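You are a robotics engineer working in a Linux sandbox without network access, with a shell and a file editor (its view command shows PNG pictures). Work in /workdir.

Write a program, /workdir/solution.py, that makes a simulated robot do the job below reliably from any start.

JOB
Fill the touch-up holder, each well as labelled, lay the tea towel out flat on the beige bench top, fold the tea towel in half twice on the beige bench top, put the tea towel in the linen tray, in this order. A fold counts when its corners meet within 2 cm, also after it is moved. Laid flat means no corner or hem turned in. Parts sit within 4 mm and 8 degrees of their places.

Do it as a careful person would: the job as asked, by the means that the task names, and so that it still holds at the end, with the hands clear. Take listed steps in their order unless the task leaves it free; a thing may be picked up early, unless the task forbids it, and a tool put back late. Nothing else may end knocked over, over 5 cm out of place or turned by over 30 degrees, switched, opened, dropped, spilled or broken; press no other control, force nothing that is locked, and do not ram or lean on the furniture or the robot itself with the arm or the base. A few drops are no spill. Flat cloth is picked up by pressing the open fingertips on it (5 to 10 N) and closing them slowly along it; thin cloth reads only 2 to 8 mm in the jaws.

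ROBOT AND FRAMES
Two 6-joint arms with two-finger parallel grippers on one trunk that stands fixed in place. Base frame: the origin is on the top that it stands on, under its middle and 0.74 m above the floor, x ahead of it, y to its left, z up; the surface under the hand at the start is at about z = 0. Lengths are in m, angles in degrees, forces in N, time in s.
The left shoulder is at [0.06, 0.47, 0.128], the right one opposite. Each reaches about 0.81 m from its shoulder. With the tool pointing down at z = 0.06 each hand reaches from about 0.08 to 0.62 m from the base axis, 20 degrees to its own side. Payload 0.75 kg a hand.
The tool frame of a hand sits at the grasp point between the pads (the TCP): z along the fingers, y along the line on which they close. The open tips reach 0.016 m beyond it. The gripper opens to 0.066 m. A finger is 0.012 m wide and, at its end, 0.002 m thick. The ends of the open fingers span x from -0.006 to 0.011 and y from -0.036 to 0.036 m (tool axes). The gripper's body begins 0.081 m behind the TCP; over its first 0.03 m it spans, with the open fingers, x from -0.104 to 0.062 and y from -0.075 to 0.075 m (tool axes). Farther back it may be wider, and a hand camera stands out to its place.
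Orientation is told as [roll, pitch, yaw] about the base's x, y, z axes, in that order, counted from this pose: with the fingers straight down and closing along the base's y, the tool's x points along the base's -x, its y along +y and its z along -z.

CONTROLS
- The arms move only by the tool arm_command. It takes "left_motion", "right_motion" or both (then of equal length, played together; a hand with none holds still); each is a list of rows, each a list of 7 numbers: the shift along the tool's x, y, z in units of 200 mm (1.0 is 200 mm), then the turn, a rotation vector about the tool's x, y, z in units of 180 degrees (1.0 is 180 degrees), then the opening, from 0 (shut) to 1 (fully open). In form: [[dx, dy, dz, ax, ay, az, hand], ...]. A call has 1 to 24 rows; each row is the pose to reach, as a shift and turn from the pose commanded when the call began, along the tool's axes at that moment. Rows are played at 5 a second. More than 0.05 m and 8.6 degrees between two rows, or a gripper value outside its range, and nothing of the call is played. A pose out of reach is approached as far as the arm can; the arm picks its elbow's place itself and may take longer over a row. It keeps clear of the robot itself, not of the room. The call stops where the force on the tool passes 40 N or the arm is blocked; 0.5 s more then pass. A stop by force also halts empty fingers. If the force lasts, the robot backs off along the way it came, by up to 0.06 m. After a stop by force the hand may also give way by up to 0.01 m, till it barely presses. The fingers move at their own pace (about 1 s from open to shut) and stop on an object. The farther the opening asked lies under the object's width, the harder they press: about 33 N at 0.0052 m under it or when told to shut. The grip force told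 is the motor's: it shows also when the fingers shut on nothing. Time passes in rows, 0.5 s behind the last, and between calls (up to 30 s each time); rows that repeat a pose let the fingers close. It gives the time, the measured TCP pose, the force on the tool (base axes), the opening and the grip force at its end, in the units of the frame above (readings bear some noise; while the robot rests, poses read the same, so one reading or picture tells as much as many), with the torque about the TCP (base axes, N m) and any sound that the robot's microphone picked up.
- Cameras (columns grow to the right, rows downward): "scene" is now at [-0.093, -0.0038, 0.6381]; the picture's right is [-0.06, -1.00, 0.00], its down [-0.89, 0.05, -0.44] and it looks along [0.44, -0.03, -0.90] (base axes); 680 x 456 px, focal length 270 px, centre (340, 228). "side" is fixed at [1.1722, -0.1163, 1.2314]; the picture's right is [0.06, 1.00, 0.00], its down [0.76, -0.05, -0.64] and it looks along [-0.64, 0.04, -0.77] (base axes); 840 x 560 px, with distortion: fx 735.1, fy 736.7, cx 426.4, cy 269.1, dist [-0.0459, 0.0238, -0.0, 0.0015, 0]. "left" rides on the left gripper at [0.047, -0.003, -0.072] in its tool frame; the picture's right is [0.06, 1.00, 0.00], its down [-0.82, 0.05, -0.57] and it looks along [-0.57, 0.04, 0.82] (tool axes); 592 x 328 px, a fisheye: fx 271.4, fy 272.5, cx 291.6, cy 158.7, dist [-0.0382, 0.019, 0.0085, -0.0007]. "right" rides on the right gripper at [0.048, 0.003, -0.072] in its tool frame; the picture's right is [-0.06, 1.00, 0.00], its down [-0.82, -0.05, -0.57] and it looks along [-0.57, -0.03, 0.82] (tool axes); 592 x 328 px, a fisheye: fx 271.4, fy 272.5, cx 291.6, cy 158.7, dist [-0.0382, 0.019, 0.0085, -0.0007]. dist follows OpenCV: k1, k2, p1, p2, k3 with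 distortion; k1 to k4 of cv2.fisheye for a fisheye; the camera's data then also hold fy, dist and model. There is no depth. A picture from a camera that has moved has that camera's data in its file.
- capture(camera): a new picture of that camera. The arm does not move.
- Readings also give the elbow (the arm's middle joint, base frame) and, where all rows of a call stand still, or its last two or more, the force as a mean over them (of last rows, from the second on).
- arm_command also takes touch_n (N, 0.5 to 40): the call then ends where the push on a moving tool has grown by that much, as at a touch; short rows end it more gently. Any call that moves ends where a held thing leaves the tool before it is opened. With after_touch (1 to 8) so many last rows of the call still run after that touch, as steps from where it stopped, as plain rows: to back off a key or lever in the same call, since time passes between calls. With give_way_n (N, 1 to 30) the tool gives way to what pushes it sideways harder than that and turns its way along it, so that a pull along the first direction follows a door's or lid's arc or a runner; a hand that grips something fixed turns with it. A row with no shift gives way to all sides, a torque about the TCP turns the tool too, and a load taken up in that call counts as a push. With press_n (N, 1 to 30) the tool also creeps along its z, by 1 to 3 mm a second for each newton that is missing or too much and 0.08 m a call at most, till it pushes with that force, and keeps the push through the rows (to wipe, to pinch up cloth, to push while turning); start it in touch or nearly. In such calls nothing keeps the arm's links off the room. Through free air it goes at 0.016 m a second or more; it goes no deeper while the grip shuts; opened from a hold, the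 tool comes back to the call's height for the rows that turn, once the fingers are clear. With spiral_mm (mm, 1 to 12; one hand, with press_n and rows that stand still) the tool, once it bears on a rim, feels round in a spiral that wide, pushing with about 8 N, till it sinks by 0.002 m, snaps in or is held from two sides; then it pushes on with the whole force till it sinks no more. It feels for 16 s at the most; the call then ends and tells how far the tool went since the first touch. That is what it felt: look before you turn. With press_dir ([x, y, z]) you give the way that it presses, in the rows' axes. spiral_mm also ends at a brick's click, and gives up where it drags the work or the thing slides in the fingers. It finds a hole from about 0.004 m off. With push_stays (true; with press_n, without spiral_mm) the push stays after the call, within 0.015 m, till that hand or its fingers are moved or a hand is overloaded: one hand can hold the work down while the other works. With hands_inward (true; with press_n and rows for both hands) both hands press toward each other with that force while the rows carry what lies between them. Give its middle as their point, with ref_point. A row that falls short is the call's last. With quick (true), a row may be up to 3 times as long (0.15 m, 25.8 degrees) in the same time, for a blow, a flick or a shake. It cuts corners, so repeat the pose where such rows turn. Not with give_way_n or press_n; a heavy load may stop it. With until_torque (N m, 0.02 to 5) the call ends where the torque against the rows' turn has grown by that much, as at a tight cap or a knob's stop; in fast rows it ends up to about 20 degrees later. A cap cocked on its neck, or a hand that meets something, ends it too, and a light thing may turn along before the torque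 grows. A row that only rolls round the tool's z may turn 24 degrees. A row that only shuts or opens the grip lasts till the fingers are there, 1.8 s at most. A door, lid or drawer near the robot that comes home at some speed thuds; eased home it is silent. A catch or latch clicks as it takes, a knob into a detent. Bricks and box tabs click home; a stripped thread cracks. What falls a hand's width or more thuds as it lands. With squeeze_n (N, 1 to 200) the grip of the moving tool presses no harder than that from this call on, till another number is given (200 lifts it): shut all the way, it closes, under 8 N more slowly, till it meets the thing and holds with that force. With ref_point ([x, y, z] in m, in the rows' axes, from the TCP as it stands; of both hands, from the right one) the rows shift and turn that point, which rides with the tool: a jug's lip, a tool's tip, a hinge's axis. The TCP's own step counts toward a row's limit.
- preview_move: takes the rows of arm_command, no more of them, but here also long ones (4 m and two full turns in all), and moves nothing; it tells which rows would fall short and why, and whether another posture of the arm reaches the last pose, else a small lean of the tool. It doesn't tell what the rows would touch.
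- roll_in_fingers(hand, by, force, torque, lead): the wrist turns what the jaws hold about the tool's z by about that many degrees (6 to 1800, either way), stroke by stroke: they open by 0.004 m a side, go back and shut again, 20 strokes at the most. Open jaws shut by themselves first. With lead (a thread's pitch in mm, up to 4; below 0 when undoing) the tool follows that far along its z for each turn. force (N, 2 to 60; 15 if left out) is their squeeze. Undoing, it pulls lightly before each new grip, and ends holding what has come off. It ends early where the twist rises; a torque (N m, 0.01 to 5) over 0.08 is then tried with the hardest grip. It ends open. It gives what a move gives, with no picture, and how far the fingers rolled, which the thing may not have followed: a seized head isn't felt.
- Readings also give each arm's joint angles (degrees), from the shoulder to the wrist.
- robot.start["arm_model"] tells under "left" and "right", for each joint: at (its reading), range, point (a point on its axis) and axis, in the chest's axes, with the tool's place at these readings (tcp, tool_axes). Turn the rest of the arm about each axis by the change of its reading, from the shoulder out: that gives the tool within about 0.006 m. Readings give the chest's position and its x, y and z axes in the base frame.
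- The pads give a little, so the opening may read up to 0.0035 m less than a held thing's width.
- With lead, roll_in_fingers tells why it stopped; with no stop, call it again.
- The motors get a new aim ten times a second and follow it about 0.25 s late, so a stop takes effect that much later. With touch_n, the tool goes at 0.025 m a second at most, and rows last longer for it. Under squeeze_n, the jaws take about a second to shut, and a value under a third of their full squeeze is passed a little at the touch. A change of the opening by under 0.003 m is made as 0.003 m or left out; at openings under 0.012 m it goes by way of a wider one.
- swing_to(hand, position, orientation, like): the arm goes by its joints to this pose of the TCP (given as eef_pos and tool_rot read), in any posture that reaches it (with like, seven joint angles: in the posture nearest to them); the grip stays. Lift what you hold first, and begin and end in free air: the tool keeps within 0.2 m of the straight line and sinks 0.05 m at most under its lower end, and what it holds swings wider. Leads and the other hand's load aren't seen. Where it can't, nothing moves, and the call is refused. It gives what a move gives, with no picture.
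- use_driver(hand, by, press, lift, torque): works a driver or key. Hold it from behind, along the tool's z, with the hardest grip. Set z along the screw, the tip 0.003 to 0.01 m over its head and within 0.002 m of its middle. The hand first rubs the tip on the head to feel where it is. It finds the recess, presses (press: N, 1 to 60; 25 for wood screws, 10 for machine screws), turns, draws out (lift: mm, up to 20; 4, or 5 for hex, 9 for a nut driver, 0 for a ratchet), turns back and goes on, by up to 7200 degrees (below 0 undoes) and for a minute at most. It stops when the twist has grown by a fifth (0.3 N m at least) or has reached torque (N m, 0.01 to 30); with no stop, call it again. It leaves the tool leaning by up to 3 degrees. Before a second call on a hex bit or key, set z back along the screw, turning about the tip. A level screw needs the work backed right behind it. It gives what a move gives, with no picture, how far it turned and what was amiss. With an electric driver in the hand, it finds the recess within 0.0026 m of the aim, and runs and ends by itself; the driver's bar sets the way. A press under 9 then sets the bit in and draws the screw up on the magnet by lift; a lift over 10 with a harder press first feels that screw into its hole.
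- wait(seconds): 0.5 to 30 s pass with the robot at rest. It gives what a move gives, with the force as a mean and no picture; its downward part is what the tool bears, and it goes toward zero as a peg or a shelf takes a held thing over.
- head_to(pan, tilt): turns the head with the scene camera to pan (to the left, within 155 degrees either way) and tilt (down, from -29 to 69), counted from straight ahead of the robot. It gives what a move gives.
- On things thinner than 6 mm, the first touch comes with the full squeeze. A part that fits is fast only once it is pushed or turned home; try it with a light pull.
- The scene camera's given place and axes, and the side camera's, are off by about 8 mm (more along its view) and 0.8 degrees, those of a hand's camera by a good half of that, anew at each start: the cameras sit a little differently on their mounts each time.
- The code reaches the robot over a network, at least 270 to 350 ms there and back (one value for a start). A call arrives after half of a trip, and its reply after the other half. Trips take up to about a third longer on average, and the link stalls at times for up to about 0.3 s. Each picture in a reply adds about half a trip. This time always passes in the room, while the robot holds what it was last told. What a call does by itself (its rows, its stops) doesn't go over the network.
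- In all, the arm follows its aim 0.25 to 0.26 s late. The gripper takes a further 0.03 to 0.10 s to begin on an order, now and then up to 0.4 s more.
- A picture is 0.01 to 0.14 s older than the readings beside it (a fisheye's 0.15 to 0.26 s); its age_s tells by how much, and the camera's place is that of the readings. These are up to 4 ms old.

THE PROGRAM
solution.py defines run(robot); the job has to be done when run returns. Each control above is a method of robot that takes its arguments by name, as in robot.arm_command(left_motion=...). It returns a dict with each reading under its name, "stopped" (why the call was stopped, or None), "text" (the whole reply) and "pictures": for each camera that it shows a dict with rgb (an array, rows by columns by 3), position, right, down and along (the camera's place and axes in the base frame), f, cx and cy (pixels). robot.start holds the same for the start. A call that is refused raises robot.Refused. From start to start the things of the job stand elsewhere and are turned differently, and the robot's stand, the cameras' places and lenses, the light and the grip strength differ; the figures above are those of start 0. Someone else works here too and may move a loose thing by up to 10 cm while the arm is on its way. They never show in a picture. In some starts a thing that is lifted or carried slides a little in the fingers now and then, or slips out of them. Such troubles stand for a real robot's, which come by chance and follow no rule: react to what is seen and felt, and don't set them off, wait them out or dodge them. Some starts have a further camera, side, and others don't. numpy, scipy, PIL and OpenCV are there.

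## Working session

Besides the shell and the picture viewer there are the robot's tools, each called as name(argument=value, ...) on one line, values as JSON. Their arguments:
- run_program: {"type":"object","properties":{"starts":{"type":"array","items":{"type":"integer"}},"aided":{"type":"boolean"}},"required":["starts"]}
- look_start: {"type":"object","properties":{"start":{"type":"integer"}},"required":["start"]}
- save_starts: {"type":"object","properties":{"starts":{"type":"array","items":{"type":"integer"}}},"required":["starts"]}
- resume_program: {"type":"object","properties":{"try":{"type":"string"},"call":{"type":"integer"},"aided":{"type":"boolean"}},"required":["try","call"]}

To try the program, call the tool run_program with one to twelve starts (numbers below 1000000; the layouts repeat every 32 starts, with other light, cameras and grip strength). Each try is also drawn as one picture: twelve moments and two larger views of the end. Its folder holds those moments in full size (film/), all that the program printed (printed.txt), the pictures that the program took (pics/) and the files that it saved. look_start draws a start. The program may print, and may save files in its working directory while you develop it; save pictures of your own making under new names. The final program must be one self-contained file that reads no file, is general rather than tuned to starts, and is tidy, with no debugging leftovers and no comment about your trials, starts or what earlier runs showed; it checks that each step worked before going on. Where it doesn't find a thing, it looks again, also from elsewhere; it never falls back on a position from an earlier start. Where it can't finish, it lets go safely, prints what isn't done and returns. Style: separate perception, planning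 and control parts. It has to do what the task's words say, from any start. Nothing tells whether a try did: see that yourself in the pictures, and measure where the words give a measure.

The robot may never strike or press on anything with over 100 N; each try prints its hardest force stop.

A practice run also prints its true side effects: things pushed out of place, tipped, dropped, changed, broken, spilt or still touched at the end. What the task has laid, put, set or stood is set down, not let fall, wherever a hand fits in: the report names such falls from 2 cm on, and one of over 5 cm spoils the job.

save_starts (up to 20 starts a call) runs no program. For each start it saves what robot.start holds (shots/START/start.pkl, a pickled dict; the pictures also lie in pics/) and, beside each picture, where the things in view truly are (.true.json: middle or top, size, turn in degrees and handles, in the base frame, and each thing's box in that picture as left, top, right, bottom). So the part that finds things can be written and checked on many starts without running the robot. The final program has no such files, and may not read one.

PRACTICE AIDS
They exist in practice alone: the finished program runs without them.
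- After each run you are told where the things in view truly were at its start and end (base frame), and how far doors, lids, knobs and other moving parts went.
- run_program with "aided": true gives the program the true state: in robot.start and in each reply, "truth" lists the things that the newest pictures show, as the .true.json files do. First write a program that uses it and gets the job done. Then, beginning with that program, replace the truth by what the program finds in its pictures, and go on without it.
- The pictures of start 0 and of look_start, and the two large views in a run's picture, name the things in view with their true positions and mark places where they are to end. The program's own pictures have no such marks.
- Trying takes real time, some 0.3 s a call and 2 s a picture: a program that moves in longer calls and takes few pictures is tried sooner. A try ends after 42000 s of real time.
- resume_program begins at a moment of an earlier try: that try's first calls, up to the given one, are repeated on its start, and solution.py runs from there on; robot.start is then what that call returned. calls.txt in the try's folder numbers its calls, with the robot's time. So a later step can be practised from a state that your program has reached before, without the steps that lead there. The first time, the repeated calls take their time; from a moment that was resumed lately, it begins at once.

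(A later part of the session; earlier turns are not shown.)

```bash
cd /workdir && sed -n 288,306p src/52_towel.py; cat src/41_control_cloth.py
```

```text
        """Lifts the held hem till the towel hangs free, and lays it down toward +x (way 1) or -x (way -1)."""
        hands, self.last_way = self.hands, way
        hands.carry_pair(plan_hem_lift(hands.room, hands.both(), way), speed=0.15, rest=2)
        hands.pull_taut(0.005, 0.42, ease=0.006)
        side_shot(self.rig, 'hem')  # dev
        routes = plan_lay(hands.room, hands.both(), (0.475 if way > 0 else 0.14, hands.room.lane), 0.262)
        hands.lay(dict(zip(self.rig.arms, routes)))
        side_shot(self.rig, 'laid')  # dev
        hands.let_go(self.rig.arms)


# ======================================================================================
# The job: folding the towel and putting it in the tray
# ======================================================================================

class Folding:
    """Folds by lifting the fold's line, so that the two halves hang together, and laying them down."""

    def __init__(self, rig, hands, watch):


# ======================================================================================
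# Control: touching, pinching and laying cloth
# ======================================================================================

EMPTY_GAP = 0.0009


class ClothHands:
    """The moves of the two hands on cloth."""

    def __init__(self, rig):
        self.rig, self.room = rig, None

    @staticmethod
    def hand(arm):
        return Hand(arm.kinematics, arm.aim)

    def both(self):
        return [self.hand(arm) for arm in self.rig.arms]

    def go_to(self, arm, goal, gap):
        """Takes an empty hand to a pose: over the bench if it points down, or else by its joints."""
        if max(arm.aim.R[2, 2], goal.R[2, 2]) > -0.35:
            route = arc(arm.kinematics, arm.aim, goal, 10)
        else:
            route = plan_transfer(self.room, self.hand(arm), goal, max(gap, arm.gap), self.hand(self.rig.other(arm)))
        stopped = self.rig.move(arm, *route, gap=gap, rest=2)
        self.rig.regain_command(arm)
        if stopped:
            raise Trouble(f"the {arm.side} arm was stopped on its way")

    def park(self, *arms):
        for arm in sorted(arms, key=lambda arm: arm.kinematics.mirror * arm.tip[1]):
            goal = parking_pose(arm.kinematics)
            if length(arm.aim.p - goal.p) > 0.03:
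                self.go_to(arm, goal, FULL_GAP)

    def rise(self, arms, height):
        self.rig.travel({arm: [moved(arm.aim, height * UP)] for arm in arms}, speed=0.1, rest=1)
        for arm in arms:
            self.rig.regain_command(arm)

    # Taking hold

    def touch(self, arm, goal):
        """Comes down from over the goal till the fingertips bear."""
        self.rig.home_in(arm, moved(goal, 0.018 * UP), speed=0.05)
        self.rig.home_in(arm, moved(goal, -0.012 * UP), touch_n=5)

    def press(self, arm, force, tilt=0.0):
        """Presses the fingertips down, after tilting the line between them by an angle; the push stays."""
        goal = pivoted(arm.command, tip_of(arm.command), np.append(np.zeros(3), tilt * self.tilt_axis(arm.command)))
        self.rig.play({arm: [goal] * 3}, {arm: [arm.told_gap] * 3}, press_n=force, press_dir=arm.down, push_stays=True)

    @staticmethod
    def tilt_axis(pose):
        return unit(np.cross(pose.R[:, 1], UP))

    def level(self, arm, force):
        """Presses, and tilts the hand till both fingertips bear about alike."""
        step, limits, nudge = 0.0, {}, np.radians(0.35)
        hist = []  # dev
        for attempt in range(7):
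            self.press(arm, force, step)
            tilt = np.arcsin(arm.pose.R[2, 1])
            lopsided = -(arm.torque @ self.tilt_axis(arm.pose)) / max(arm.force[2], 3.0) / (arm.gap / 2)
            hist.append('%.2f/%.2f/%.0f' % (np.degrees(tilt), lopsided, arm.force[2]))  # dev
            side, step = np.sign(lopsided), 0.0
            if abs(lopsided) < 0.5:
                if arm.force[2] <= 0.5 * force:
                    continue
                if abs(tilt) < 0.02:
                    break
            limits[side] = tilt
            if len(limits) == 2:
                step = -side * np.clip(np.ptp(list(limits.values())) / 2, 0.002, 0.008)
            else:
                step = -side * max(tilt * side + 0.5 * nudge, nudge * (1 + 0.5 * attempt))
        log('   level', arm.side, *hist, 'at', arm.tip)  # dev

    def shut(self, arms, force, lead=0.0):
        """Closes the fingers slowly along the cloth while they press on it, those of a second hand some way ahead."""
        for _ in range(5):
            course = np.arange(arms[0].gap + lead - 0.004, -0.004, -0.004) if arms[0].gap > 0.004 else np.zeros(1)
            gaps = {arm: np.clip(course - ahead, 0.0, arm.gap) for arm, ahead in zip(arms, (0.0, lead))}
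            way = dict(press_dir=arms[0].down) if len(arms) == 1 else {}
            stopped = self.rig.play({arm: [arm.command] * len(course) for arm in arms}, gaps, press_n=force, **way)
            if not stopped and max(arm.gap for arm in arms) < 0.01:
                return

    def catch(self, arm, dangle, depth):
        """Comes up round a hanging corner, to a depth beyond it, and shuts; backs off open if that took nothing."""
        under, around = (level_pose(arm.kinematics, point, -depth)
                         for point in ((dangle.tip + dangle.middle) / 2 - 0.034 * UP, dangle.middle))
        before = moved(under, -0.1 * under.R[:, 2])
        if min(self.room.for_hand(arm.kinematics, pose, FULL_GAP) for pose in (before, under)) < 0.02:
            return False
        for goal, speed in ((before, 0.2), (under, 0.12), (around, 0.08), (around, 0.08)):
            self.rig.home_in(arm, goal, speed=speed)
        log('   catch miss', ((arm.pose.p - around.p) @ around.R * 1000).round())  # dev
        self.rig.grip([arm], 0.0)
        self.rig.grip([arm], 0.0, rows=2)
        if arm.gap < EMPTY_GAP:
            self.rig.grip([arm], FULL_GAP)
            self.rig.home_in(arm, before, speed=0.15)
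            return False
        return True

    # Moving with the cloth

    @staticmethod
    def check_carried(arms, stopped):
        if any(arm.gap < EMPTY_GAP for arm in arms):
            raise Trouble("the towel slipped out of the fingers")
        if stopped:
            raise Trouble("an arm was stopped with the towel")

    def carry(self, routes, speed, rest=0):
        """Takes holding hands along their routes."""
        self.check_carried(routes, self.rig.travel(routes, speed=speed, rest=rest))

    def carry_pair(self, routes, speed, rest=0):
        self.carry(dict(zip(self.rig.arms, routes)), speed, rest)

    def lay(self, routes):
        """Takes holding hands through their poses one by one, making up for how far they sag."""
        for poses in zip(*routes.values()):
            sags = [np.clip(arm.aim.p[2] - arm.pose.p[2], -0.005, 0.035) for arm in routes]
            steps = {arm: [moved(pose, sag * UP)] for arm, pose, sag in zip(routes, poses, sags)}
            stopped = self.rig.travel(steps, speed=0.08)
            if stopped and max(arm.tip[2] for arm in routes) < 0.065:
                return
            self.check_carried(routes, stopped)
            log('     lay', *[(arm.tip * 1000).round() for arm in routes], 'want z %.0f' % (tip_of(poses[0])[2] * 1000), *[arm.gap for arm in routes])  # dev

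    def pull_taut(self, step, longest, ease=0.002):
        """Draws the holding hands apart till the cloth holds them back, and eases off; returns their span."""
        left, right = self.rig.arms
        lags = []
        spans = []  # dev
        while length(left.tip - right.tip) < longest and len(lags) < 25:
            outward = at(unit((left.tip - right.tip)[:2]), 0.0)
            self.carry_pair([[moved(left.aim, step * outward)], [moved(right.aim, -step * outward)]], 0.03, rest=1)
            lags.append((left.command.p - left.read.p - right.command.p + right.read.p) @ outward)
            spans.append(length(left.tip - right.tip))  # dev
            if len(lags) > 2 and lags[-1] - min(lags[1:][-5:]) > 0.9 * step:
                self.carry_pair([[moved(left.aim, -ease * outward)], [moved(right.aim, ease * outward)]], 0.03)
                break
        log('   pull', np.round(spans, 3), np.round(lags, 4) * 1000, left.gap, right.gap)  # dev
        return length(left.tip - right.tip)

    def slide(self, routes, force):
        """Sets shut fingers on the cloth at the start of their routes and drags it along."""
        for arm, route in routes.items():
            self.go_to(arm, moved(route[0], HOVER * UP), 0.0)
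        for arm, route in routes.items():
            self.touch(arm, route[0])
        misses = {arm: arm.tip - tip_of(route[0]) for arm, route in routes.items()}
        for poses in list(zip(*routes.values()))[1:]:
            steps = {arm: [moved(pose, at(misses[arm], arm.tip[2] - tip_of(pose)[2]))] for arm, pose in zip(routes, poses)}
            if self.rig.travel(steps, speed=0.06, press_n=force):
                raise Trouble("an arm was stopped while it slid the towel")
        self.rise(list(routes), 0.04)

    def scoop(self, arm, scoop):
        """Slides the lower finger under a fold's edge and shuts the upper one onto it."""
        self.go_to(arm, moved(scoop.before, HOVER * UP), SCOOP_GAP)
        self.touch(arm, scoop.before)
        self.rig.grip([arm], SCOOP_GAP, rows=3, press_n=2, press_dir=arm.down)
        shares = np.arange(1, 9) / 8
        ahead = at(scoop.under.p - arm.pose.p, 0.0)
        self.rig.play({arm: [moved(arm.command, share * ahead) for share in shares]}, {arm: [SCOOP_GAP] * 8},
                      press_n=2, press_dir=arm.down)
        log('   under', ((arm.pose.p - scoop.under.p) * 1000).round(1))  # dev
        self.rig.play({arm: [moved(arm.command, share * (scoop.shut.p - scoop.under.p)) for share in shares]},
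                      {arm: SCOOP_GAP * (1 - shares)})
        self.rig.grip([arm], 0.0, rows=3)

    # Letting go

    def let_go(self, arms):
        self.rig.grip(arms, 0.05, rows=4)
        self.rise(arms, 0.08)

    def slip_off(self, arm, aside=0.0):
        """Lets go of a fold's edge that lies on the bench, and draws the fingers out of it."""
        self.rig.regain_command(arm)
        self.rig.move(arm, moved(arm.aim, 0.012 * UP), speed=0.01, gap=0.04)
        self.rig.move(arm, moved(arm.aim, aside - 0.04 * arm.aim.R[:, 2]), speed=0.04, rest=1)

    def give_up_hold(self):
        """Lowers whatever the hands still hold onto the lane, and lets go."""
        shut = [arm for arm in self.rig.arms if arm.told_gap == 0]
        routes = {}
        self.park(*(arm for arm in self.rig.arms if shut and arm not in shut and arm.tip[2] > 0.1))
        for arm in shut:
            if arm.tip[2] > 0.06 and arm.gap > EMPTY_GAP:
                self.rig.regain_command(arm)
                lane = self.room.lane
                place = np.clip(arm.tip[:2], [0.2, lane - 0.2], [0.4, lane + 0.18])
                routes[arm] = holding_route(self.hand(arm), [at(place, max(0.7 * arm.tip[2], 0.06)), at(place, 0.05)])
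        if routes:
            self.rig.travel(routes, speed=0.12)
        if shut:
            self.rig.travel({arm: [moved(arm.aim, 0.012 * UP)] for arm in shut}, speed=0.01, gap=0.04)
        low = [arm for arm in self.rig.arms if arm.tip[2] < 0.08 or arm in shut]
        if low:
            self.rise(low, 0.05)
```

```bash
cd /workdir && cat src/31_plan_towel.py
```

```text
# ======================================================================================
# Planning: where the hands go with the towel
# ======================================================================================

Hand = namedtuple("Hand", "kinematics pose")
LEAST_ROOM = 0.008
HOVER = 0.035


class Room(Obstacles):
    """The filled holder, the tray and the robot's stand; lane is the y of the free way between holder and tray."""

    def __init__(self, arms, holder, tray):
        super().__init__(arms, holder, {kind: seat_in(holder, kind) for kind in KINDS})
        self.tray = tray
        self.holder_edge = holder_parts(holder)[0][:, 1].min()
        self.lane = (self.holder_edge + tray_parts(tray)[0][:, 1].max()) / 2 - 0.005

    def clearance(self, points):
        local = (points - self.tray.p) @ self.tray.R
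        from_rim = np.abs((np.abs(local[:, :2]) - TRAY_HALF).max(axis=1)) - 0.002
        from_tray = np.hypot(np.maximum(from_rim, 0), np.maximum(local[:, 2] - TRAY_HEIGHT, 0))
        return min(super().clearance(points), from_tray.min())

    def in_tray(self, points, inset=0.0):
        local = (at(points, 0.0) - self.tray.p) @ self.tray.R
        return (np.abs(local[..., :2]) < TRAY_HALF - inset).all(axis=-1)

    def for_hand(self, kinematics, pose, gap):
        """The clearance of a hand from the obstacles, of its body from the bench and of its arm from the post."""
        return min(self.clearance(placed(pose, hand_skin(round(gap, 3)))),
                   placed(pose, np.vstack(hand_parts()))[:, 2].min(),
                   length(link_points(kinematics, pose)[:, :2]).min() - POST_RADIUS - 0.04)

    def for_route(self, kinematics, route, gap=0.0, margin=0.05):
        """The least clearance along a route; below zero where the arm cannot follow it."""
        if any(kinematics.margin(pose) < margin for pose in route):
            return -1.0
        if np.abs(np.diff([kinematics.inverse(pose)[5] for pose in route])).max(initial=0.0) > np.pi:
            return -1.0
        return min(self.for_hand(kinematics, pose, gap) for pose in route)


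def link_points(kinematics, pose):
    elbow, wrist, _ = kinematics.links(kinematics.inverse(pose))
    return np.vstack([np.linspace(kinematics.shoulder, elbow, 6), np.linspace(elbow, wrist, 7)])


@functools.lru_cache(maxsize=1)
def hand_tree():
    return cKDTree(hand_skin(0.04))


def apart(a, b):
    """How far two hands and their arms are from each other, up to a few centimetres."""
    def from_hand(points, hand, reach):
        return min(hand_tree().query((points - hand.pose.p) @ hand.pose.R, distance_upper_bound=reach)[0].min(), reach)

    links_a, links_b = link_points(*a), link_points(*b)
    return min(from_hand(placed(a.pose, hand_skin(0.04)[::3]), b, 0.06),
               from_hand(links_a, b, 0.11) - 0.05, from_hand(links_b, a, 0.11) - 0.05,
               length(links_a[:, None] - links_b).min() - 0.10)


def reaching(kinematics, tip, R):
    """The pose with the fingertips at a point, leaning outward from orientation R as little as the reach allows."""
    axis = at(-left_of(direction(kinematics.azimuth(tip))), 0.0)
    poses = [tool_at(tip, R)]
    for lean in np.arange(0.03, 1.9, 0.03):
        if kinematics.margin(poses[-1]) > 0.13:
            return poses[-1]
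        poses.append(tool_at(tip, turn(axis * lean) @ R))
    return max(poses, key=kinematics.margin)


def in_steps(poses, step=0.04):
    """The way from the first pose through the others, in short steps."""
    steps = []
    for a, b in zip(poses, poses[1:]):
        count = int(max(length(b.p - a.p) / step, length(turn_between(a.R, b.R)) / 0.25)) + 1
        steps += [blend(a, b, t) for t in np.arange(1, count + 1) / count]
    return steps


def plan_transfer(room, hand, goal, gap, other):
    """A route for an empty hand over the cloth and the obstacles, clear of the other hand."""
    kinematics, start = hand

    def lifted(pose, height):
        return reaching(kinematics, at(tip_of(pose), max(height, tip_of(pose)[2])), pose.R)

    def over(height, detour):
        top, end = lifted(start, height), lifted(moved(goal, at(unit(goal.p - other.pose.p) * detour, 0.0)), height)
        first, last = kinematics.inverse(top), kinematics.inverse(end)
        return [kinematics.forward(joints) for joints in np.linspace(first, last, 9)] + [blend(end, goal, 0.5), goal]

    def clearance(route):
        return min(0.035, *(room.for_hand(kinematics, pose, gap) for pose in route[1:-2]),
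                   *(apart(Hand(kinematics, pose), other) + 0.01 for pose in route[1:]))

    if length((goal.p - start.p)[:2]) < 0.06 and length(turn_between(start.R, goal.R)) < 0.5:
        return [raised(start, max(start.p[2], min(goal.p[2], start.p[2] + 0.03))), goal]
    best = None
    for height, detour in itertools.product((0.11, 0.15, 0.20), (0.0, 0.04, 0.08)):
        route = over(height, detour)
        free = clearance(route)
        if best is None or free > best[0] + 0.003:
            best = (free, route)
        if free >= 0.035:
            break
    if best[0] < 0.02: log('   tight transfer %.3f' % best[0])  # dev
    return best[1]


def pinch_poses(kinematics, room, spot, across, gap, slack=0):
    """Poses with both fingertips at the height of a spot, closing along a direction give or take some degrees.

    They come with their costs, the cheapest first.
    """
    azimuth = kinematics.azimuth(spot)
    options = []
    for skew, flip, lean in itertools.product(range(-slack, slack + 1, 15), (-90, 90), range(-35, 36, 5)):
        yaw = heading(across) + np.radians(skew + flip)
        cost = np.radians(1.5 * abs(skew) + abs(lean)) + 0.05 * abs(wrap(yaw - azimuth))
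        options.append((cost, tool_at(spot, pointing_down(yaw, np.radians(lean)))))
    for cost, pose in sorted(options, key=lambda option: option[0]):
        if room.for_route(kinematics, [pose, moved(pose, 0.06 * UP)], gap, margin=0.11) > LEAST_ROOM:
            yield cost, pose


def plan_pinch(kinematics, room, spot, across, gap, slack=0, other=None):
    """The best pose for a pinch, or None."""
    poses = (pose for _, pose in pinch_poses(kinematics, room, spot, across, gap, slack))
    return next((pose for pose in poses if other is None or apart(Hand(kinematics, pose), other) > 0.015), None)


def plan_look(kinematics, room, point, yaw, distance):
    """A pose from which the hand camera sees a point from above, at about this yaw or half a turn from it; or None."""
    azimuth = kinematics.azimuth(point)
    yaws = sorted((yaw, yaw + np.pi), key=lambda each: abs(wrap(each - azimuth)) - 0.9 * (each == yaw))
    poses = (looking_at(point, pointing_down(each, lean, azimuth), distance)
             for each in yaws for lean in np.arange(0.0, 1.1, 0.04))
    return next((pose for pose in poses if room.for_route(kinematics, [pose], FULL_GAP, margin=0.08) > 0.02), None)


def holding_route(hand, tips, turned=0.0):
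    """Upright poses that take the fingertips through some points while the hand's yaw changes by an angle."""
    kinematics, start = hand
    corners = np.vstack([tip_of(start), tips])
    points = np.vstack([np.linspace(a, b, 4)[1:] for a, b in zip(corners, corners[1:])])
    first, last = kinematics.azimuth(corners[0]), kinematics.azimuth(corners[-1])
    roll = wrap(yaw_of(start.R) - first)
    rolls = np.linspace(roll, np.clip(roll + turned - wrap(last - first), -2.6, 2.6), len(points) + 1)[1:]
    return [reaching(kinematics, point, pointing_down(kinematics.azimuth(point) + roll))
            for point, roll in zip(points, rolls)]


def plan_hoist(hand):
    """A route that raises the fingertips so high that the other hand fits under the hanging towel."""
    kinematics, start = hand
    low, top = tip_of(start), np.array([0.225, -0.11 * kinematics.mirror, 0.68])
    first, last = kinematics.azimuth(low), kinematics.azimuth(top)
    tips = [low + 0.06 * UP, (low + top) / 2 + 0.04 * UP, top]
    return holding_route(hand, tips, wrap(last - first) - wrap(yaw_of(start.R) - first))


def level_pose(kinematics, point, before=0.0, aside=0.0, dip=0.0):
    """A pose with the fingers about level and the camera under them, at a point or some way before it."""
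    R = pointing_down(np.radians(105) * kinematics.mirror, np.pi / 2 - dip)
    return Pose(point + aside * kinematics.mirror * R[:, 1] - at(before * unit(R[:2, 2]), 0.0), R)


def plan_level_look(kinematics, room, point, aside):
    """A pose for a view toward a point from its own height, or from as much higher as the obstacles ask for."""
    poses = [level_pose(kinematics, point + rise * UP, 0.15, aside, dip=0.14) for rise in np.arange(0, 0.07, 0.005)]
    return next((pose for pose in poses if room.clearance(placed(pose, hand_skin(FULL_GAP))) > 0.035), poses[-1])


def plan_spread(room, hands, span):
    """Routes that bring two holding hands side by side, a span apart and leaning toward each other."""
    routes = []
    for (kinematics, start), side in zip(hands, (1, -1)):
        tip = np.array([0.33, room.lane + side * span / 2, 0.37])
        goal = reaching(kinematics, tip, pointing_down(-side * np.pi / 2, np.interp(span, (0.2, 0.4), (0.8, 0.3))))
        joints = np.linspace(kinematics.inverse(start), kinematics.inverse(goal), 13)[1:]
        tips = np.linspace(tip_of(start), tip, 13)[1:]
        routes.append([tool_at(point, kinematics.forward(q).R) for point, q in zip(tips, joints)])
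    return routes


def pair_routes(hands, middles, shares=None, span=None):
    """Routes for the left and the right hand on which their middle goes through some points.

    By the given share of the way at each point, the line between them is turned to run along y.
    """
    line = tip_of(hands[0].pose) - tip_of(hands[1].pose)
    turned = 0.0 if shares is None else wrap(np.pi / 2 - heading(line))
    shares = np.zeros(len(middles)) if shares is None else np.array(shares)
    halves = at(direction(heading(line) + turned * shares) * (span or length(line[:2])) / 2, 0.0)
    return [holding_route(hand, np.array(middles) + side * halves, turned) for hand, side in zip(hands, (1, -1))]


def plan_hem_lift(room, hands, way):
    """Routes that raise a held hem to where it hangs free, ready to be laid out toward +x (way 1) or -x (way -1)."""
    middle = (tip_of(hands[0].pose) + tip_of(hands[1].pose))[:2] / 2
    shares, heights = np.array([0.15, 0.4, 0.8, 1.0]), np.array([0.08, 0.17, 0.28, 0.33])
    options = []
    for x in (0.125, 0.145, 0.17) if way > 0 else (0.49, 0.47, 0.44):
        middles = at(middle + shares[:, None] * ([x, room.lane] - middle), heights)
        options.append(pair_routes(hands, middles, [0.1, 0.4, 0.9, 1.0]))
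        if all(room.for_route(hand.kinematics, route[-3:]) > 0.02 for hand, route in zip(hands, options[-1])):
            break
    return options[-1]


def plan_lay(room, hands, end, top):
    """Poses for two hands that lay hanging cloth out from a height, stopping short of the right arm's foot.

    They sink slowly at first, so that its lower corners slide on the bench and are not turned under.
    """
    start = np.mean([tip_of(hand.pose) for hand in hands], axis=0)[:2]
    shares, heights = np.array([(0.0, 1.0), (0.36, 0.76), (0.64, 0.57), (0.83, 0.38), (0.95, 0.21), (1.0, 0.145)]).T
    options = []
    for shift in np.arange(5)[:, None] * [0.015, 0.01]:
        middles = at(start + shares[:, None] * (shift + end - start), heights * top)
        routes = [route[2::3] for route in pair_routes(hands, middles)]
        clearance = min(room.for_route(hand.kinematics, route[-3:]) for hand, route in zip(hands, routes))
        options.append((min(clearance, 0.014) - 0.02 * shift[0], routes))
    return max(options, key=lambda option: option[0])[1]


def plan_stroke(kinematics, room, tip, outward):
    """Poses for shut fingers that stroke along a hem toward its corner; None if they do not fit."""
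    start = at(tip.p + 0.022 * tip.inward, 0.001)
    pose = plan_pinch(kinematics, room, at(start[:2] + 0.016 * outward, 0.001), outward, 0.0, 90)
    return pose and [moved(pose, at(-back * outward, 0.0)) for back in (0.016, 0.0)]


Fold = namedtuple("Fold", "hang inset gap off_line tolerance lead least_gaps tilts")
FIRST_FOLD = Fold(hang=0.127, inset=0.016, gap=0.050, off_line=0.0045, tolerance=0.0025, lead=0.0,
                  least_gaps=(0.001, 0.001), tilts=[(14, 45), (24, 45)])
SECOND_FOLD = Fold(hang=0.197, inset=0.012, gap=0.054, off_line=0.001, tolerance=0.0015, lead=0.012,
                   least_gaps=(0.0034, 0.001), tilts=[(30, 30), (38, 30), (46, 30)])
FoldPlan = namedtuple("FoldPlan", "ends pinches base lift lay")


def edge_frame(xy, z, way, tilt=0.0):
    """The frame of a held edge that travels along a way, with the hands leaning ahead of it."""
    return Pose(at(xy, z), about_z(heading(way)) @ about_y(tilt))


def fold_frames(fold, end, first_tilt, last_tilt):
    """Frames for a fold's edge from where the cloth hangs free to where it lies, after being drawn toward -x."""
    way, hang = np.array([-1.0, 0.0]), fold.hang
    course = [(hang + 0.11, hang + 0.018, 0.0), (hang + 0.07, hang - 0.008, 0.0), (hang - 0.02, hang - 0.045, 0.3),
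              (0.04, 0.038, 1.0), (0.012, 0.017, 1.0), (0.0, 0.011, 1.0)]
    return [edge_frame(end - before * way, z, way, np.radians(first_tilt + share * (last_tilt - first_tilt)))
            for before, z, share in course]


def fold_ends(room, fold):
    """Places where a fold's edge may be laid down: in the lane if it is long, or else between the two arms."""
    if fold is FIRST_FOLD:
        nearest = 0.21 + 0.5 * max(-0.07 - room.lane, 0.0)
        return box((nearest, nearest + 0.025), (room.lane, room.lane + 0.015))
    return box((0.178, 0.163), min(-0.01, room.holder_edge - 0.135) + np.array([0.0, 0.015]))


def plan_fold(arms, room, fold, ends):
    """How both hands pinch a fold's line near its ends (left, right), lift it and lay it down; None if they cannot."""
    line, middle = unit(ends[0] - ends[1]), ends.mean(axis=0)
    base = edge_frame(middle, 0.001, left_of(line))
    spots = at(ends + fold.inset * np.array([-line, line]), 0.001)
    options = [list(pinch_poses(kinematics, room, spot, left_of(line), fold.gap))
               for kinematics, spot in zip(arms, spots)]
    for tilts, end in itertools.product(fold.tilts, fold_ends(room, fold)):
        lay = fold_frames(fold, end, *tilts)
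        hanging = moved(lay[0], 0.012 * UP)
        free = Pose(np.array([middle[0], (middle[1] + end[1]) / 2, fold.hang + 0.075]), blend(base, hanging, 0.3).R)
        lift = [raised(base, 0.03), free, hanging]
        frames = [base] + in_steps([base] + lift + lay, 0.08)
        routes = []
        for kinematics, poses in zip(arms, options):
            own = ((cost, [compose(frame, relative(base, pose)) for frame in frames]) for cost, pose in poses)
            routes.append([(cost, route) for cost, route in own if room.for_route(kinematics, route) > LEAST_ROOM])
        for (_, left), (_, right) in sorted(itertools.product(*routes), key=lambda pair: pair[0][0] + pair[1][0]):
            if all(apart(Hand(arms[0], a), Hand(arms[1], b)) > 0.02 for a, b in zip(left, right)):
                log('   fold plan', tilts, end, [np.degrees([np.arccos(-g.R[2, 2]), yaw_of(g.R)]).round() for g in (left[0], right[0])], 'room', [round(room.for_route(k, r), 3) for k, r in zip(arms, (left, right))], 'margin', [round(min(map(k.margin, r)), 2) for k, r in zip(arms, (left, right))])  # dev
                return FoldPlan(ends, (left[0], right[0]), base, in_steps(lift), in_steps(lay))
    return None


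def place_for_second_fold(room):
    """Where the once-folded towel lies best: along x, and far enough from the holder for the left hand to lean."""
    return flat_pose((0.31, min(-0.02, room.holder_edge - 0.21)), np.pi)


def plan_slide(kinematics, now, goal, contact, stretch=0.0):
    """Poses for shut fingers that rest on a point of a flat piece and take it along from one pose to another."""
    frames = [now] + in_steps([now, goal], 0.05)
    points = [placed(frame, at(contact * scale, 0.003))
              for scale, frame in zip(np.linspace(1, 1 + stretch, len(frames)), frames)]
    turned = np.linspace(0, turn_between(now.R, goal.R)[2], len(frames))
    first, last = kinematics.azimuth(points[0]), kinematics.azimuth(points[-1])
    yaw = first + wrap(last - first - turned[-1]) / 2
    return [reaching(kinematics, point, pointing_down(yaw + angle)) for point, angle in zip(points, turned)]


SCOOP_GAP = 0.04
SCOOP_TILT = np.radians(45)
Scoop = namedtuple("Scoop", "before under shut")


def plan_scoop(kinematics, room, nose, outward):
    """How the lower finger slides on the bench under a fold's edge and the upper one shuts on it; or None."""
    yaw = min((heading(outward) + side * np.pi / 2 for side in (-1, 1)),
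              key=lambda yaw: abs(wrap(yaw - kinematics.azimuth(nose))))
    R = pointing_down(yaw, SCOOP_TILT, heading(-outward))
    to_lower_tip = -np.sign(R[2, 1]) * R[:, 1] * SCOOP_GAP / 2
    before, under = (tool_at(at(nose + ahead * outward, 0.0) - to_lower_tip, R) for ahead in (0.02, -0.022))
    fits = room.for_route(kinematics, [moved(before, 0.06 * UP), before, under], SCOOP_GAP, margin=0.1) > 0.012
    return Scoop(before, under, moved(under, to_lower_tip)) if fits else None


def plan_carry(hand, tray, outward):
    """Routes that lift a scooped packet, take it beyond the tray's far rim, and lay it in over that rim."""
    kinematics, start = hand
    nose, hang, way = tip_of(start)[:2], SECOND_FOLD.hang, -tray.R[:2, 0]
    hold = relative(edge_frame(nose, tip_of(start)[2], outward, SCOOP_TILT), start)
    rim = tray.p[:2] - TRAY_HALF[0] * way

    def pose(xy, z, way):
        poses = [compose(edge_frame(xy, z, way, tilt), hold) for tilt in np.radians(np.arange(22, 61, 4))]
        return next((pose for pose in poses if kinematics.margin(moved(pose, 0.02 * UP)) > 0.1), poses[-1])

    high = hang + 0.075
    lift = [moved(start, 0.025 * UP)] + [pose(nose - back * outward, z, outward)
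                                         for back, z in ((0.03, 0.12), (0.09, hang), (0.11, high))]
    course = [(-0.045, hang + 0.012), (0.02, hang + 0.012), (0.055, hang - 0.003), (0.085, hang - 0.038),
              (0.107, hang - 0.072), (0.14, hang - 0.095), (0.2, 0.056), (TRAY_HALF[0] + 0.088, 0.022)]
    return lift, pose(rim - 0.045 * way, high, way), [pose(rim + inside * way, z, way) for inside, z in course]
```

```bash
cd /workdir && python3 dev/tl.py '082*' | cut -c1-200; cat dev/tl.py; cat exp/cap.py
```

```text
082_start32 F@362 
   [227 362] f0 open 0.22: H Er3.0 C.341 miss miss C.463 !the towel slipped out of the fingers 
   [306 500] f0 open 0.35: H El3.0 C.438 C.452 diag 
   [365 620] f0 open 0.5: H1 Tl0.0 Tl3.3 !the towel's corner is not where it was 
   [393 678] f0 open 0.45: H !the towel's corner is not where it was 
   [398 690] f0 open 0.45: H Er2.6 miss C.406 miss miss miss !the hanging towel's corner could not be ta 
   [484 838] f0 open 0.22: H El3.0 C.344 miss C.445 diag 
   [555 960] f0 open 0.61: H Er2.2 miss C.404 miss miss miss !the hanging towel's corner could not be ta 
   [642 1105] f0 open 0.17: H El4.1 C.296 !the towel slipped out of the fingers
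082_start33 F@384 
   [237 384] f0 open 0.22: H Er14.3 C.334 !the towel slipped out of the fingers 
   [275 471] f0 open 0.25: H El3.0 C.373 C.426 diag 
   [333 585] f0 open 0.58: H1 Tl2.0 Tr2.5 laid 
   [377 670] f0 open 0.97: [ 8 10 20 20 ][135 115 118 97 ] [ 8 10 20 20 ][135 115 118 97 ] H-1,1 Tl2.2 Tr3.5 laid 
   [423 771] f0 open 0.96: [16 12 13 46 ][133 110 112 95 ] [16 12 13 46 ][133 110 112 95 ] H1,-1 Tl2.7 Tr2.7 laid 
   [472 876] f0 open 0.97: [17 12 21 40 ][141 109 114 118 ] [17 12 21 40 ][141 109 114 118 ] H-1,1 Tl2.7 Tr2.5 laid 
   [525 991] f0 open 0.98: [21 12 14 19 ][121 105 117 105 ] [21 12 14 19 ][121 105 117 105 ] H1,-1 Tl2.5 Tr2.5 laid 
   [570 1088] f0 open 1.0: [14 9 17 23 ][126 106 108 109 ] [14 9 17 23 ][126 106 108 109 ] H-1,1 Tl2.5 Tr3.0 laid
082_start34 !the polish jar is not where it was {'name' F@379 
   [235 379] f0 open 0.22: H Er2.9 miss C.302 C.437 diag 
   [309 505] f0 open 0.56: H1 Tl3.1 Tr2.6 laid 
   [347 575] f0 open 0.73: H-1,1 Tl2.9 Tr2.1 laid 
   [391 659] f0 open 0.85: [17 59 20 54 ][102 124 95 107 ] [17 59 20 54 ][102 124 95 107 ] H1,-1 Tl2.6 Tr2.6 laid 
   [434 746] f0 open 0.98: [11 13 21 12 ][109 100 106 108 ] smooth [13 13 13 6 ][111 96 107 115 ] SHUT [0.0026, 0.0026] 
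   [503 865] f1 open 0.52: 
   [522 906] f1 open 0.51: strip 01 5 32 12 03 416 12 422 02 427 13 411 SHUT [0.0026, 0.0029] !the fold's line was not pinched through al 
   [586 1002] f1 open 0.5: 
   [599 1033] f1 open 0.51: strip 01 12 32 12 03 410 12 432 02 421 13 421 SHUT [0.0036, 0.0034] 
   [659 1133] f2 open 0.27: packet 01 4 32 12 03 18 12 9 02 9 13 19 
   [672 1157] f2 open 0.27: packet 01 3 32 12 03 18 12 8 02 9 13 19 
   [701 1216] f2 open 0.27: packet 01 7 32 5 03 7 12 9 02 7 13 10 DONE@1225
082_start36 F@379 
   [238 379] f0 open 0.25: H Er3.7 C.320 miss C.441 diag 
   [308 504] f0 open 0.56: H1 Tl3.7 !the towel's corner is not where it was 
   [325 540] f0 open 0.56: H1 Tl3.1 !the towel's corner is not where it was 
   [342 576] f0 open 0.56: H1 Tl4.7 Tr2.2 laid 
   [383 658] f0 open 0.74: H-1,1 Er0.0 Er2.8 miss miss C.408 miss C.431 diag 
   [483 833] f0 open 0.59: H1,1 Tl1.9 Tr7.7 laid 
   [520 912] f0 open 0.5: H Er2.5 C.434 miss miss C.474 diag 
   [604 1061] f0 open 0.54: H Er2.5 C.405 C.404 miss miss C.434 diag
082_start37 !the polish jar is not where it was {'name' !the arm was stopped on its way {'name': 'c F@425 
   [258 425] f0 open 0.24: H Er5.8 C.356 C.451 diag 
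   [318 537] f0 open 0.56: H1 Tl2.6 Tr3.7 laid 
   [363 626] f0 open 0.85: [ 2 57 12 47 ][ 97 106 118 114 ] [ 2 57 12 47 ][ 97 106 118 114 ] H-1,1 Tl2.6 Tr2.1 laid 
   [414 741] f0 open 0.99: [16 11 7 5 ][107 114 95 102 ] [16 11 7 5 ][107 114 95 102 ] SHUT [0.0026, 0.0026] 
   [467 832] f1 open 0.51: 
   [486 875] f1 open 0.51: strip 01 18 32 6 03 423 12 412 02 418 13 418 SHUT [0.0024, 0.003] !the fold's line was not pinched through al 
   [557 988] f1 open 0.5: 
   [570 1020] f1 open 0.51: strip 01 17 32 6 03 422 12 421 02 425 13 420 SHUT [0.0022, 0.0064] !the fold's line was not pinched through al 
   [615 1096] f1 open 0.49: 
   [628 1127] f1 open 0.51: strip 01 17 32 6 03 423 12 421 02 425 13 420 SHUT [0.0026, 0.003] !the fold's line was not pinched through al 
   [699 1239] f1 open 0.49: 
   [712 1271] f1 open 0.52: strip 01 16 32 7 03 422 12 422 02 424 13 420 SHUT [0.0024, 0.0034] !the fold's line was not pinched through al 
   [748 1336] f1 open 0.5: 
   [761 1367] f1 open 0.5: strip 01 16 32 6 03 406 12 405 02 408 13 404 SHUT [0.0051, 0.0035] 
   [822 1471] f2 open 0.29: H Er2.2 C.270 C.433 diag
082_start38 F@352 
   [226 352] f0 open 0.25: H Er3.0 C.338 miss C.420 miss C.449 diag 
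   [328 519] f0 open 0.57: H1 Tl4.2 Tr2.7 laid 
   [371 601] f0 open 0.84: H-1,1 Tl0.0 Tl2.3 Tr2.3 laid 
   [425 709] f0 open 0.98: [31 16 15 13 ][104 122 106 94 ] [31 16 15 13 ][104 122 106 94 ] H1,-1 Tl2.3 Tr2.3 laid 
   [473 805] f0 open 0.99: [18 7 24 17 ][102 109 113 109 ] smooth [18 9 9 11 ][105 110 104 109 ] SHUT [0.0027, 0.0023] 
   [542 927] f1 open 0.52: 
   [561 967] f1 open 0.51: strip 01 6 32 6 03 410 12 411 02 412 13 409 SHUT [0.0057, 0.0034] 
   [613 1054] f2 open 0.26: packet 01 8 32 22 03 23 12 9 02 14 13 20 
   [627 1080] f2 open 0.27: packet 01 6 32 23 03 22 12 9 02 13 13 20 
   [657 1138] f2 open 0.26: packet 01 6 32 8 03 12 12 5 02 11 13 8 DONE@1147
082_start39 F@380 
   [236 380] f0 open 0.26: H Er4.8 C.300 C.448 diag 
   [292 482] f0 open 0.56: H Er2.8 C.394 C.417 C.437 diag 
   [371 626] f0 open 0.55: H1,1 Tl3.6 Tr3.6 laid 
   [411 708] f0 open 0.7: H1,-1 Tl2.4 Tr2.8 laid 
   [454 790] f0 open 0.83: H-1,1 Tl2.4 Tr2.4 laid 
   [493 867] f0 open 0.99: [33 18 3 12 ][108 137 107 99 ] [33 18 3 12 ][108 137 107 99 ] H1,-1 Tl2.8 Tr2.4 laid 
   [536 959] f0 open 0.98: [24 18 21 19 ][104 136 109 114 ] [24 18 21 19 ][104 136 109 114 ] H1,-1 Tl2.4 Tr2.4 laid 
   [589 1063] f0 open 0.97: [24 19 46 25 ][107 136 113 162 ] [24 19 46 25 ][107 136 113 162 ] H-1,1 Tl2.4 Tr2.4 laid
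082_start40 F@369 
   [226 369] f0 open 0.21: H Er6.6 miss C.333 miss miss C.419 C.429 diag 
   [347 599] f0 open 0.54: H Er2.9 miss miss C.418 C.432 diag 
   [430 746] f0 open 0.59: H1 Tl2.6 Tr3.7 laid 
   [473 840] f0 open 0.86: H-1,1 Tl2.0 Tr3.1 laid 
   [514 927] f0 open 0.98: [20 16 11 16 ][107 117 101 110 ] [20 16 11 16 ][107 117 101 110 ] SHUT [0.0031, 0.0029] 
   [565 1019] f1 open 0.52: 
   [584 1060] f1 open 0.51: strip 01 5 32 3 03 416 12 417 02 414 13 419 SHUT [0.0051, 0.0055] 
   [670 1202] f2 open 0.27: packet 01 4 32 20 03 15 12 21 02 21 13 19 
   [684 1229] f2 open 0.27: packet 01 4 32 21 03 15 12 21 02 22 13 19 
   [714 1288] f2 open 0.26: packet 01 2 32 14 03 10 12 10 02 8 13 9 DONE@1298
082_start41 !the cavity paint pot is not in the fingers !there is no room to take the cavity paint  !there is no room to take the cavity paint  !there is no room to take the cavity paint  !there is no
082_start43 F@377 
   [243 377] f0 open 0.22: H Er6.5 C.337 miss miss miss !the hanging towel's corner could not be ta 
   [316 495] f0 open 0.17: H El3.3 miss C.385 C.419 C.427 diag 
   [407 647] f0 open 0.57: H1 Tl2.5 Tr2.6 laid 
   [446 730] f0 open 0.85: H-1,1 Tl2.3 Tr2.0 laid 
   [489 812] f0 open 0.95: [24 40 10 20 ][114 101 96 103 ] [24 40 10 20 ][114 101 96 103 ] H1,-1 Tl2.7 Tr2.0 laid 
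   [532 907] f0 open 0.97: [11 16 28 12 ][115 93 110 113 ] [11 16 28 12 ][115 93 110 113 ] H-1,1 Tl2.9 Tr2.3 laid 
   [578 1015] f0 open 0.97: [20 13 15 13 ][114 109 107 117 ] smooth [18 11 4 12 ][112 108 103 112 ] SHUT [0.0064, 0.0025] 
   [642 1139] f1 open 0.51: 
   [661 1178] f1 open 0.52: strip 01 4 32 4 03 431 12 428 02 430 13 428 SHUT [0.0066, 0.003] 
   [742 1307] f2 open 0.26: packet 01 19 32 3 03 16 12 11 02 17 13 14 
   [755 1330] f2 open 0.26: packet 01 19 32 4 03 15 12 11 02 17 13 14 
   [784 1387] f2 open 0.26: packet 01 11 32 7 03 12 12 7 02 7 13 4 DONE@1396
082_start52 F@356 
   [233 356] f0 open 0.22: H Er3.8 C.331 miss C.463 diag 
   [307 493] f0 open 0.6: H1 Tl2.4 Tr4.2 laid 
   [346 564] f0 open 0.76: H-1,1 Tl2.2 Tr2.2 laid 
   [389 644] f0 open 0.95: H1,-1,-1 Tl2.4 Tr2.5 laid 
   [430 716] f0 open 1.0: [17 11 17 12 ][118 111 110 101 ] smooth [16 14 10 7 ][116 117 112 104 ] SHUT [0.0025, 0.0027] 
   [499 829] f1 open 0.51: 
   [518 869] f1 open 0.51: strip 01 6 32 5 03 411 12 415 02 413 13 414 SHUT [0.0087, 0.0038] 
   [606 1012] f2 open 0.26: packet 01 8 32 19 03 8 12 17 02 19 13 14 
   [620 1038] f2 open 0.27: packet 01 8 32 19 03 8 12 17 02 19 13 14 
   [649 1094] f2 open 0.26: packet 01 5 32 11 03 5 12 11 02 8 13 7 DONE@1103
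082_start54 F@359 
   [231 359] f0 open 0.19: H Er3.4 C.334 miss C.410 C.431 diag 
   [324 528] f0 open 0.54: H1 Tl3.4 Tr0.9 Tr4.3 laid 
   [380 640] f0 open 0.73: H1,-1,1 Tl3.7 Tr2.8 laid 
   [420 718] f0 open 0.78: H-1,1 Tl0.0 Tl2.8 Tr2.2 laid 
   [472 817] f0 open 0.97: H1,-1,-1 Tl2.2 Tr1.5 laid 
   [511 895] f0 open 0.99: [15 7 18 5 ][107 113 112 113 ] smooth [14 12 6 4 ][106 111 105 116 ] SHUT [0.0025, 0.0025] 
   [576 1003] f1 open 0.51: 
   [595 1043] f1 open 0.51: strip 01 25 32 13 03 421 12 419 02 431 13 409 SHUT [0.0019, 0.0028] !the fold's line was not pinched through al 
   [636 1115] f1 open 0.46: 
   [649 1146] f1 open 0.48: strip 01 14 32 13 03 399 12 405 02 409 13 396 SHUT [0.0025, 0.0028] !the fold's line was not pinched through al 
   [678 1197] f1 open 0.48: 
   [691 1228] f1 open 0.49: strip 01 14 32 15 03 395 12 404 02 407 13 391 SHUT [0.0025, 0.0037] !the fold's line was not pinched through al 
   [753 1320] f1 open 0.47: 
   [766 1351] f1 open 0.47: strip 01 12 32 16 03 374 12 395 02 387 13 382 SHUT [0.0028, 0.0028] !the fold's line was not pinched through al 
   [812 1427] f1 open 0.46:
import sys,re,glob
for d in sorted(glob.glob('/workdir/runs/'+sys.argv[1])):
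    out=[]
    for l in open(d+'/log.txt'):
        m=re.match(r'\[(\d+) (\d+)\] +(.*)',l)
        if not m: continue
        c,t,s=m.groups()
        if s.startswith('FILLED'): out.append('F@'+t)
        elif s.startswith('STEP'): out.append('\n   [%s %s] f%s open %s:'%(c,t,s.split()[2],(re.findall(r'open ([\d.]+)',s)+['?'])[0]))
        elif s.startswith('TAKE') and 'Pinch' in s: out.append('%s%s%.1f'%('T' if 'press=6' in s or '7.5' in s or '0.044' in s else 'E',s.split()[1][0],float(re.search(r'\) gap ([\d.e-]+)',s)[1])*1000))
        elif s.startswith('CAUGHT'): out.append('C'+re.search(r'span ([\d.]+)',s)[1][1:])
        elif s.startswith('MISSED'): out.append('miss')
        elif s.startswith('TROUBLE'): out.append('!'+s[8:50])
        elif s.startswith('down TRUE') or s=='down': out.append('diag')
        elif s.startswith('hems'): out.append('H'+','.join(re.findall(r'\(-?[\d.]+, (-?1),',s)))
        elif s.startswith('laid'): out.append('laid')
        elif s.startswith('short'): out.append(re.sub(r'[ .]+',' ',s[6:]).replace(' angles ',''))
        elif s.startswith('smoothed'): out.append('smooth')
        elif s.startswith('SHUT'): out.append(s)
        elif s.startswith(('strip','packet')): out.append(s.split()[0]+' '+re.search(r'01 .* 13 \d+',s)[0] if 'TRUE' in s else s)
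        elif s.startswith(('DONE','CRASH')): out.append(s+'@'+t)
    print(d.split('/')[-1],' '.join(out))
DEV.update(cap=1150, lenient=True)
_run=run
def run(robot):
    global SECOND_FOLD
    SECOND_FOLD=SECOND_FOLD._replace(gap=[0.046,0.054][int(abs(robot.start['left_eef_pos'][0])*10000)%2])
    try: _run(robot)
    except Exception:
        import traceback; log('CRASH',traceback.format_exc()); raise
```

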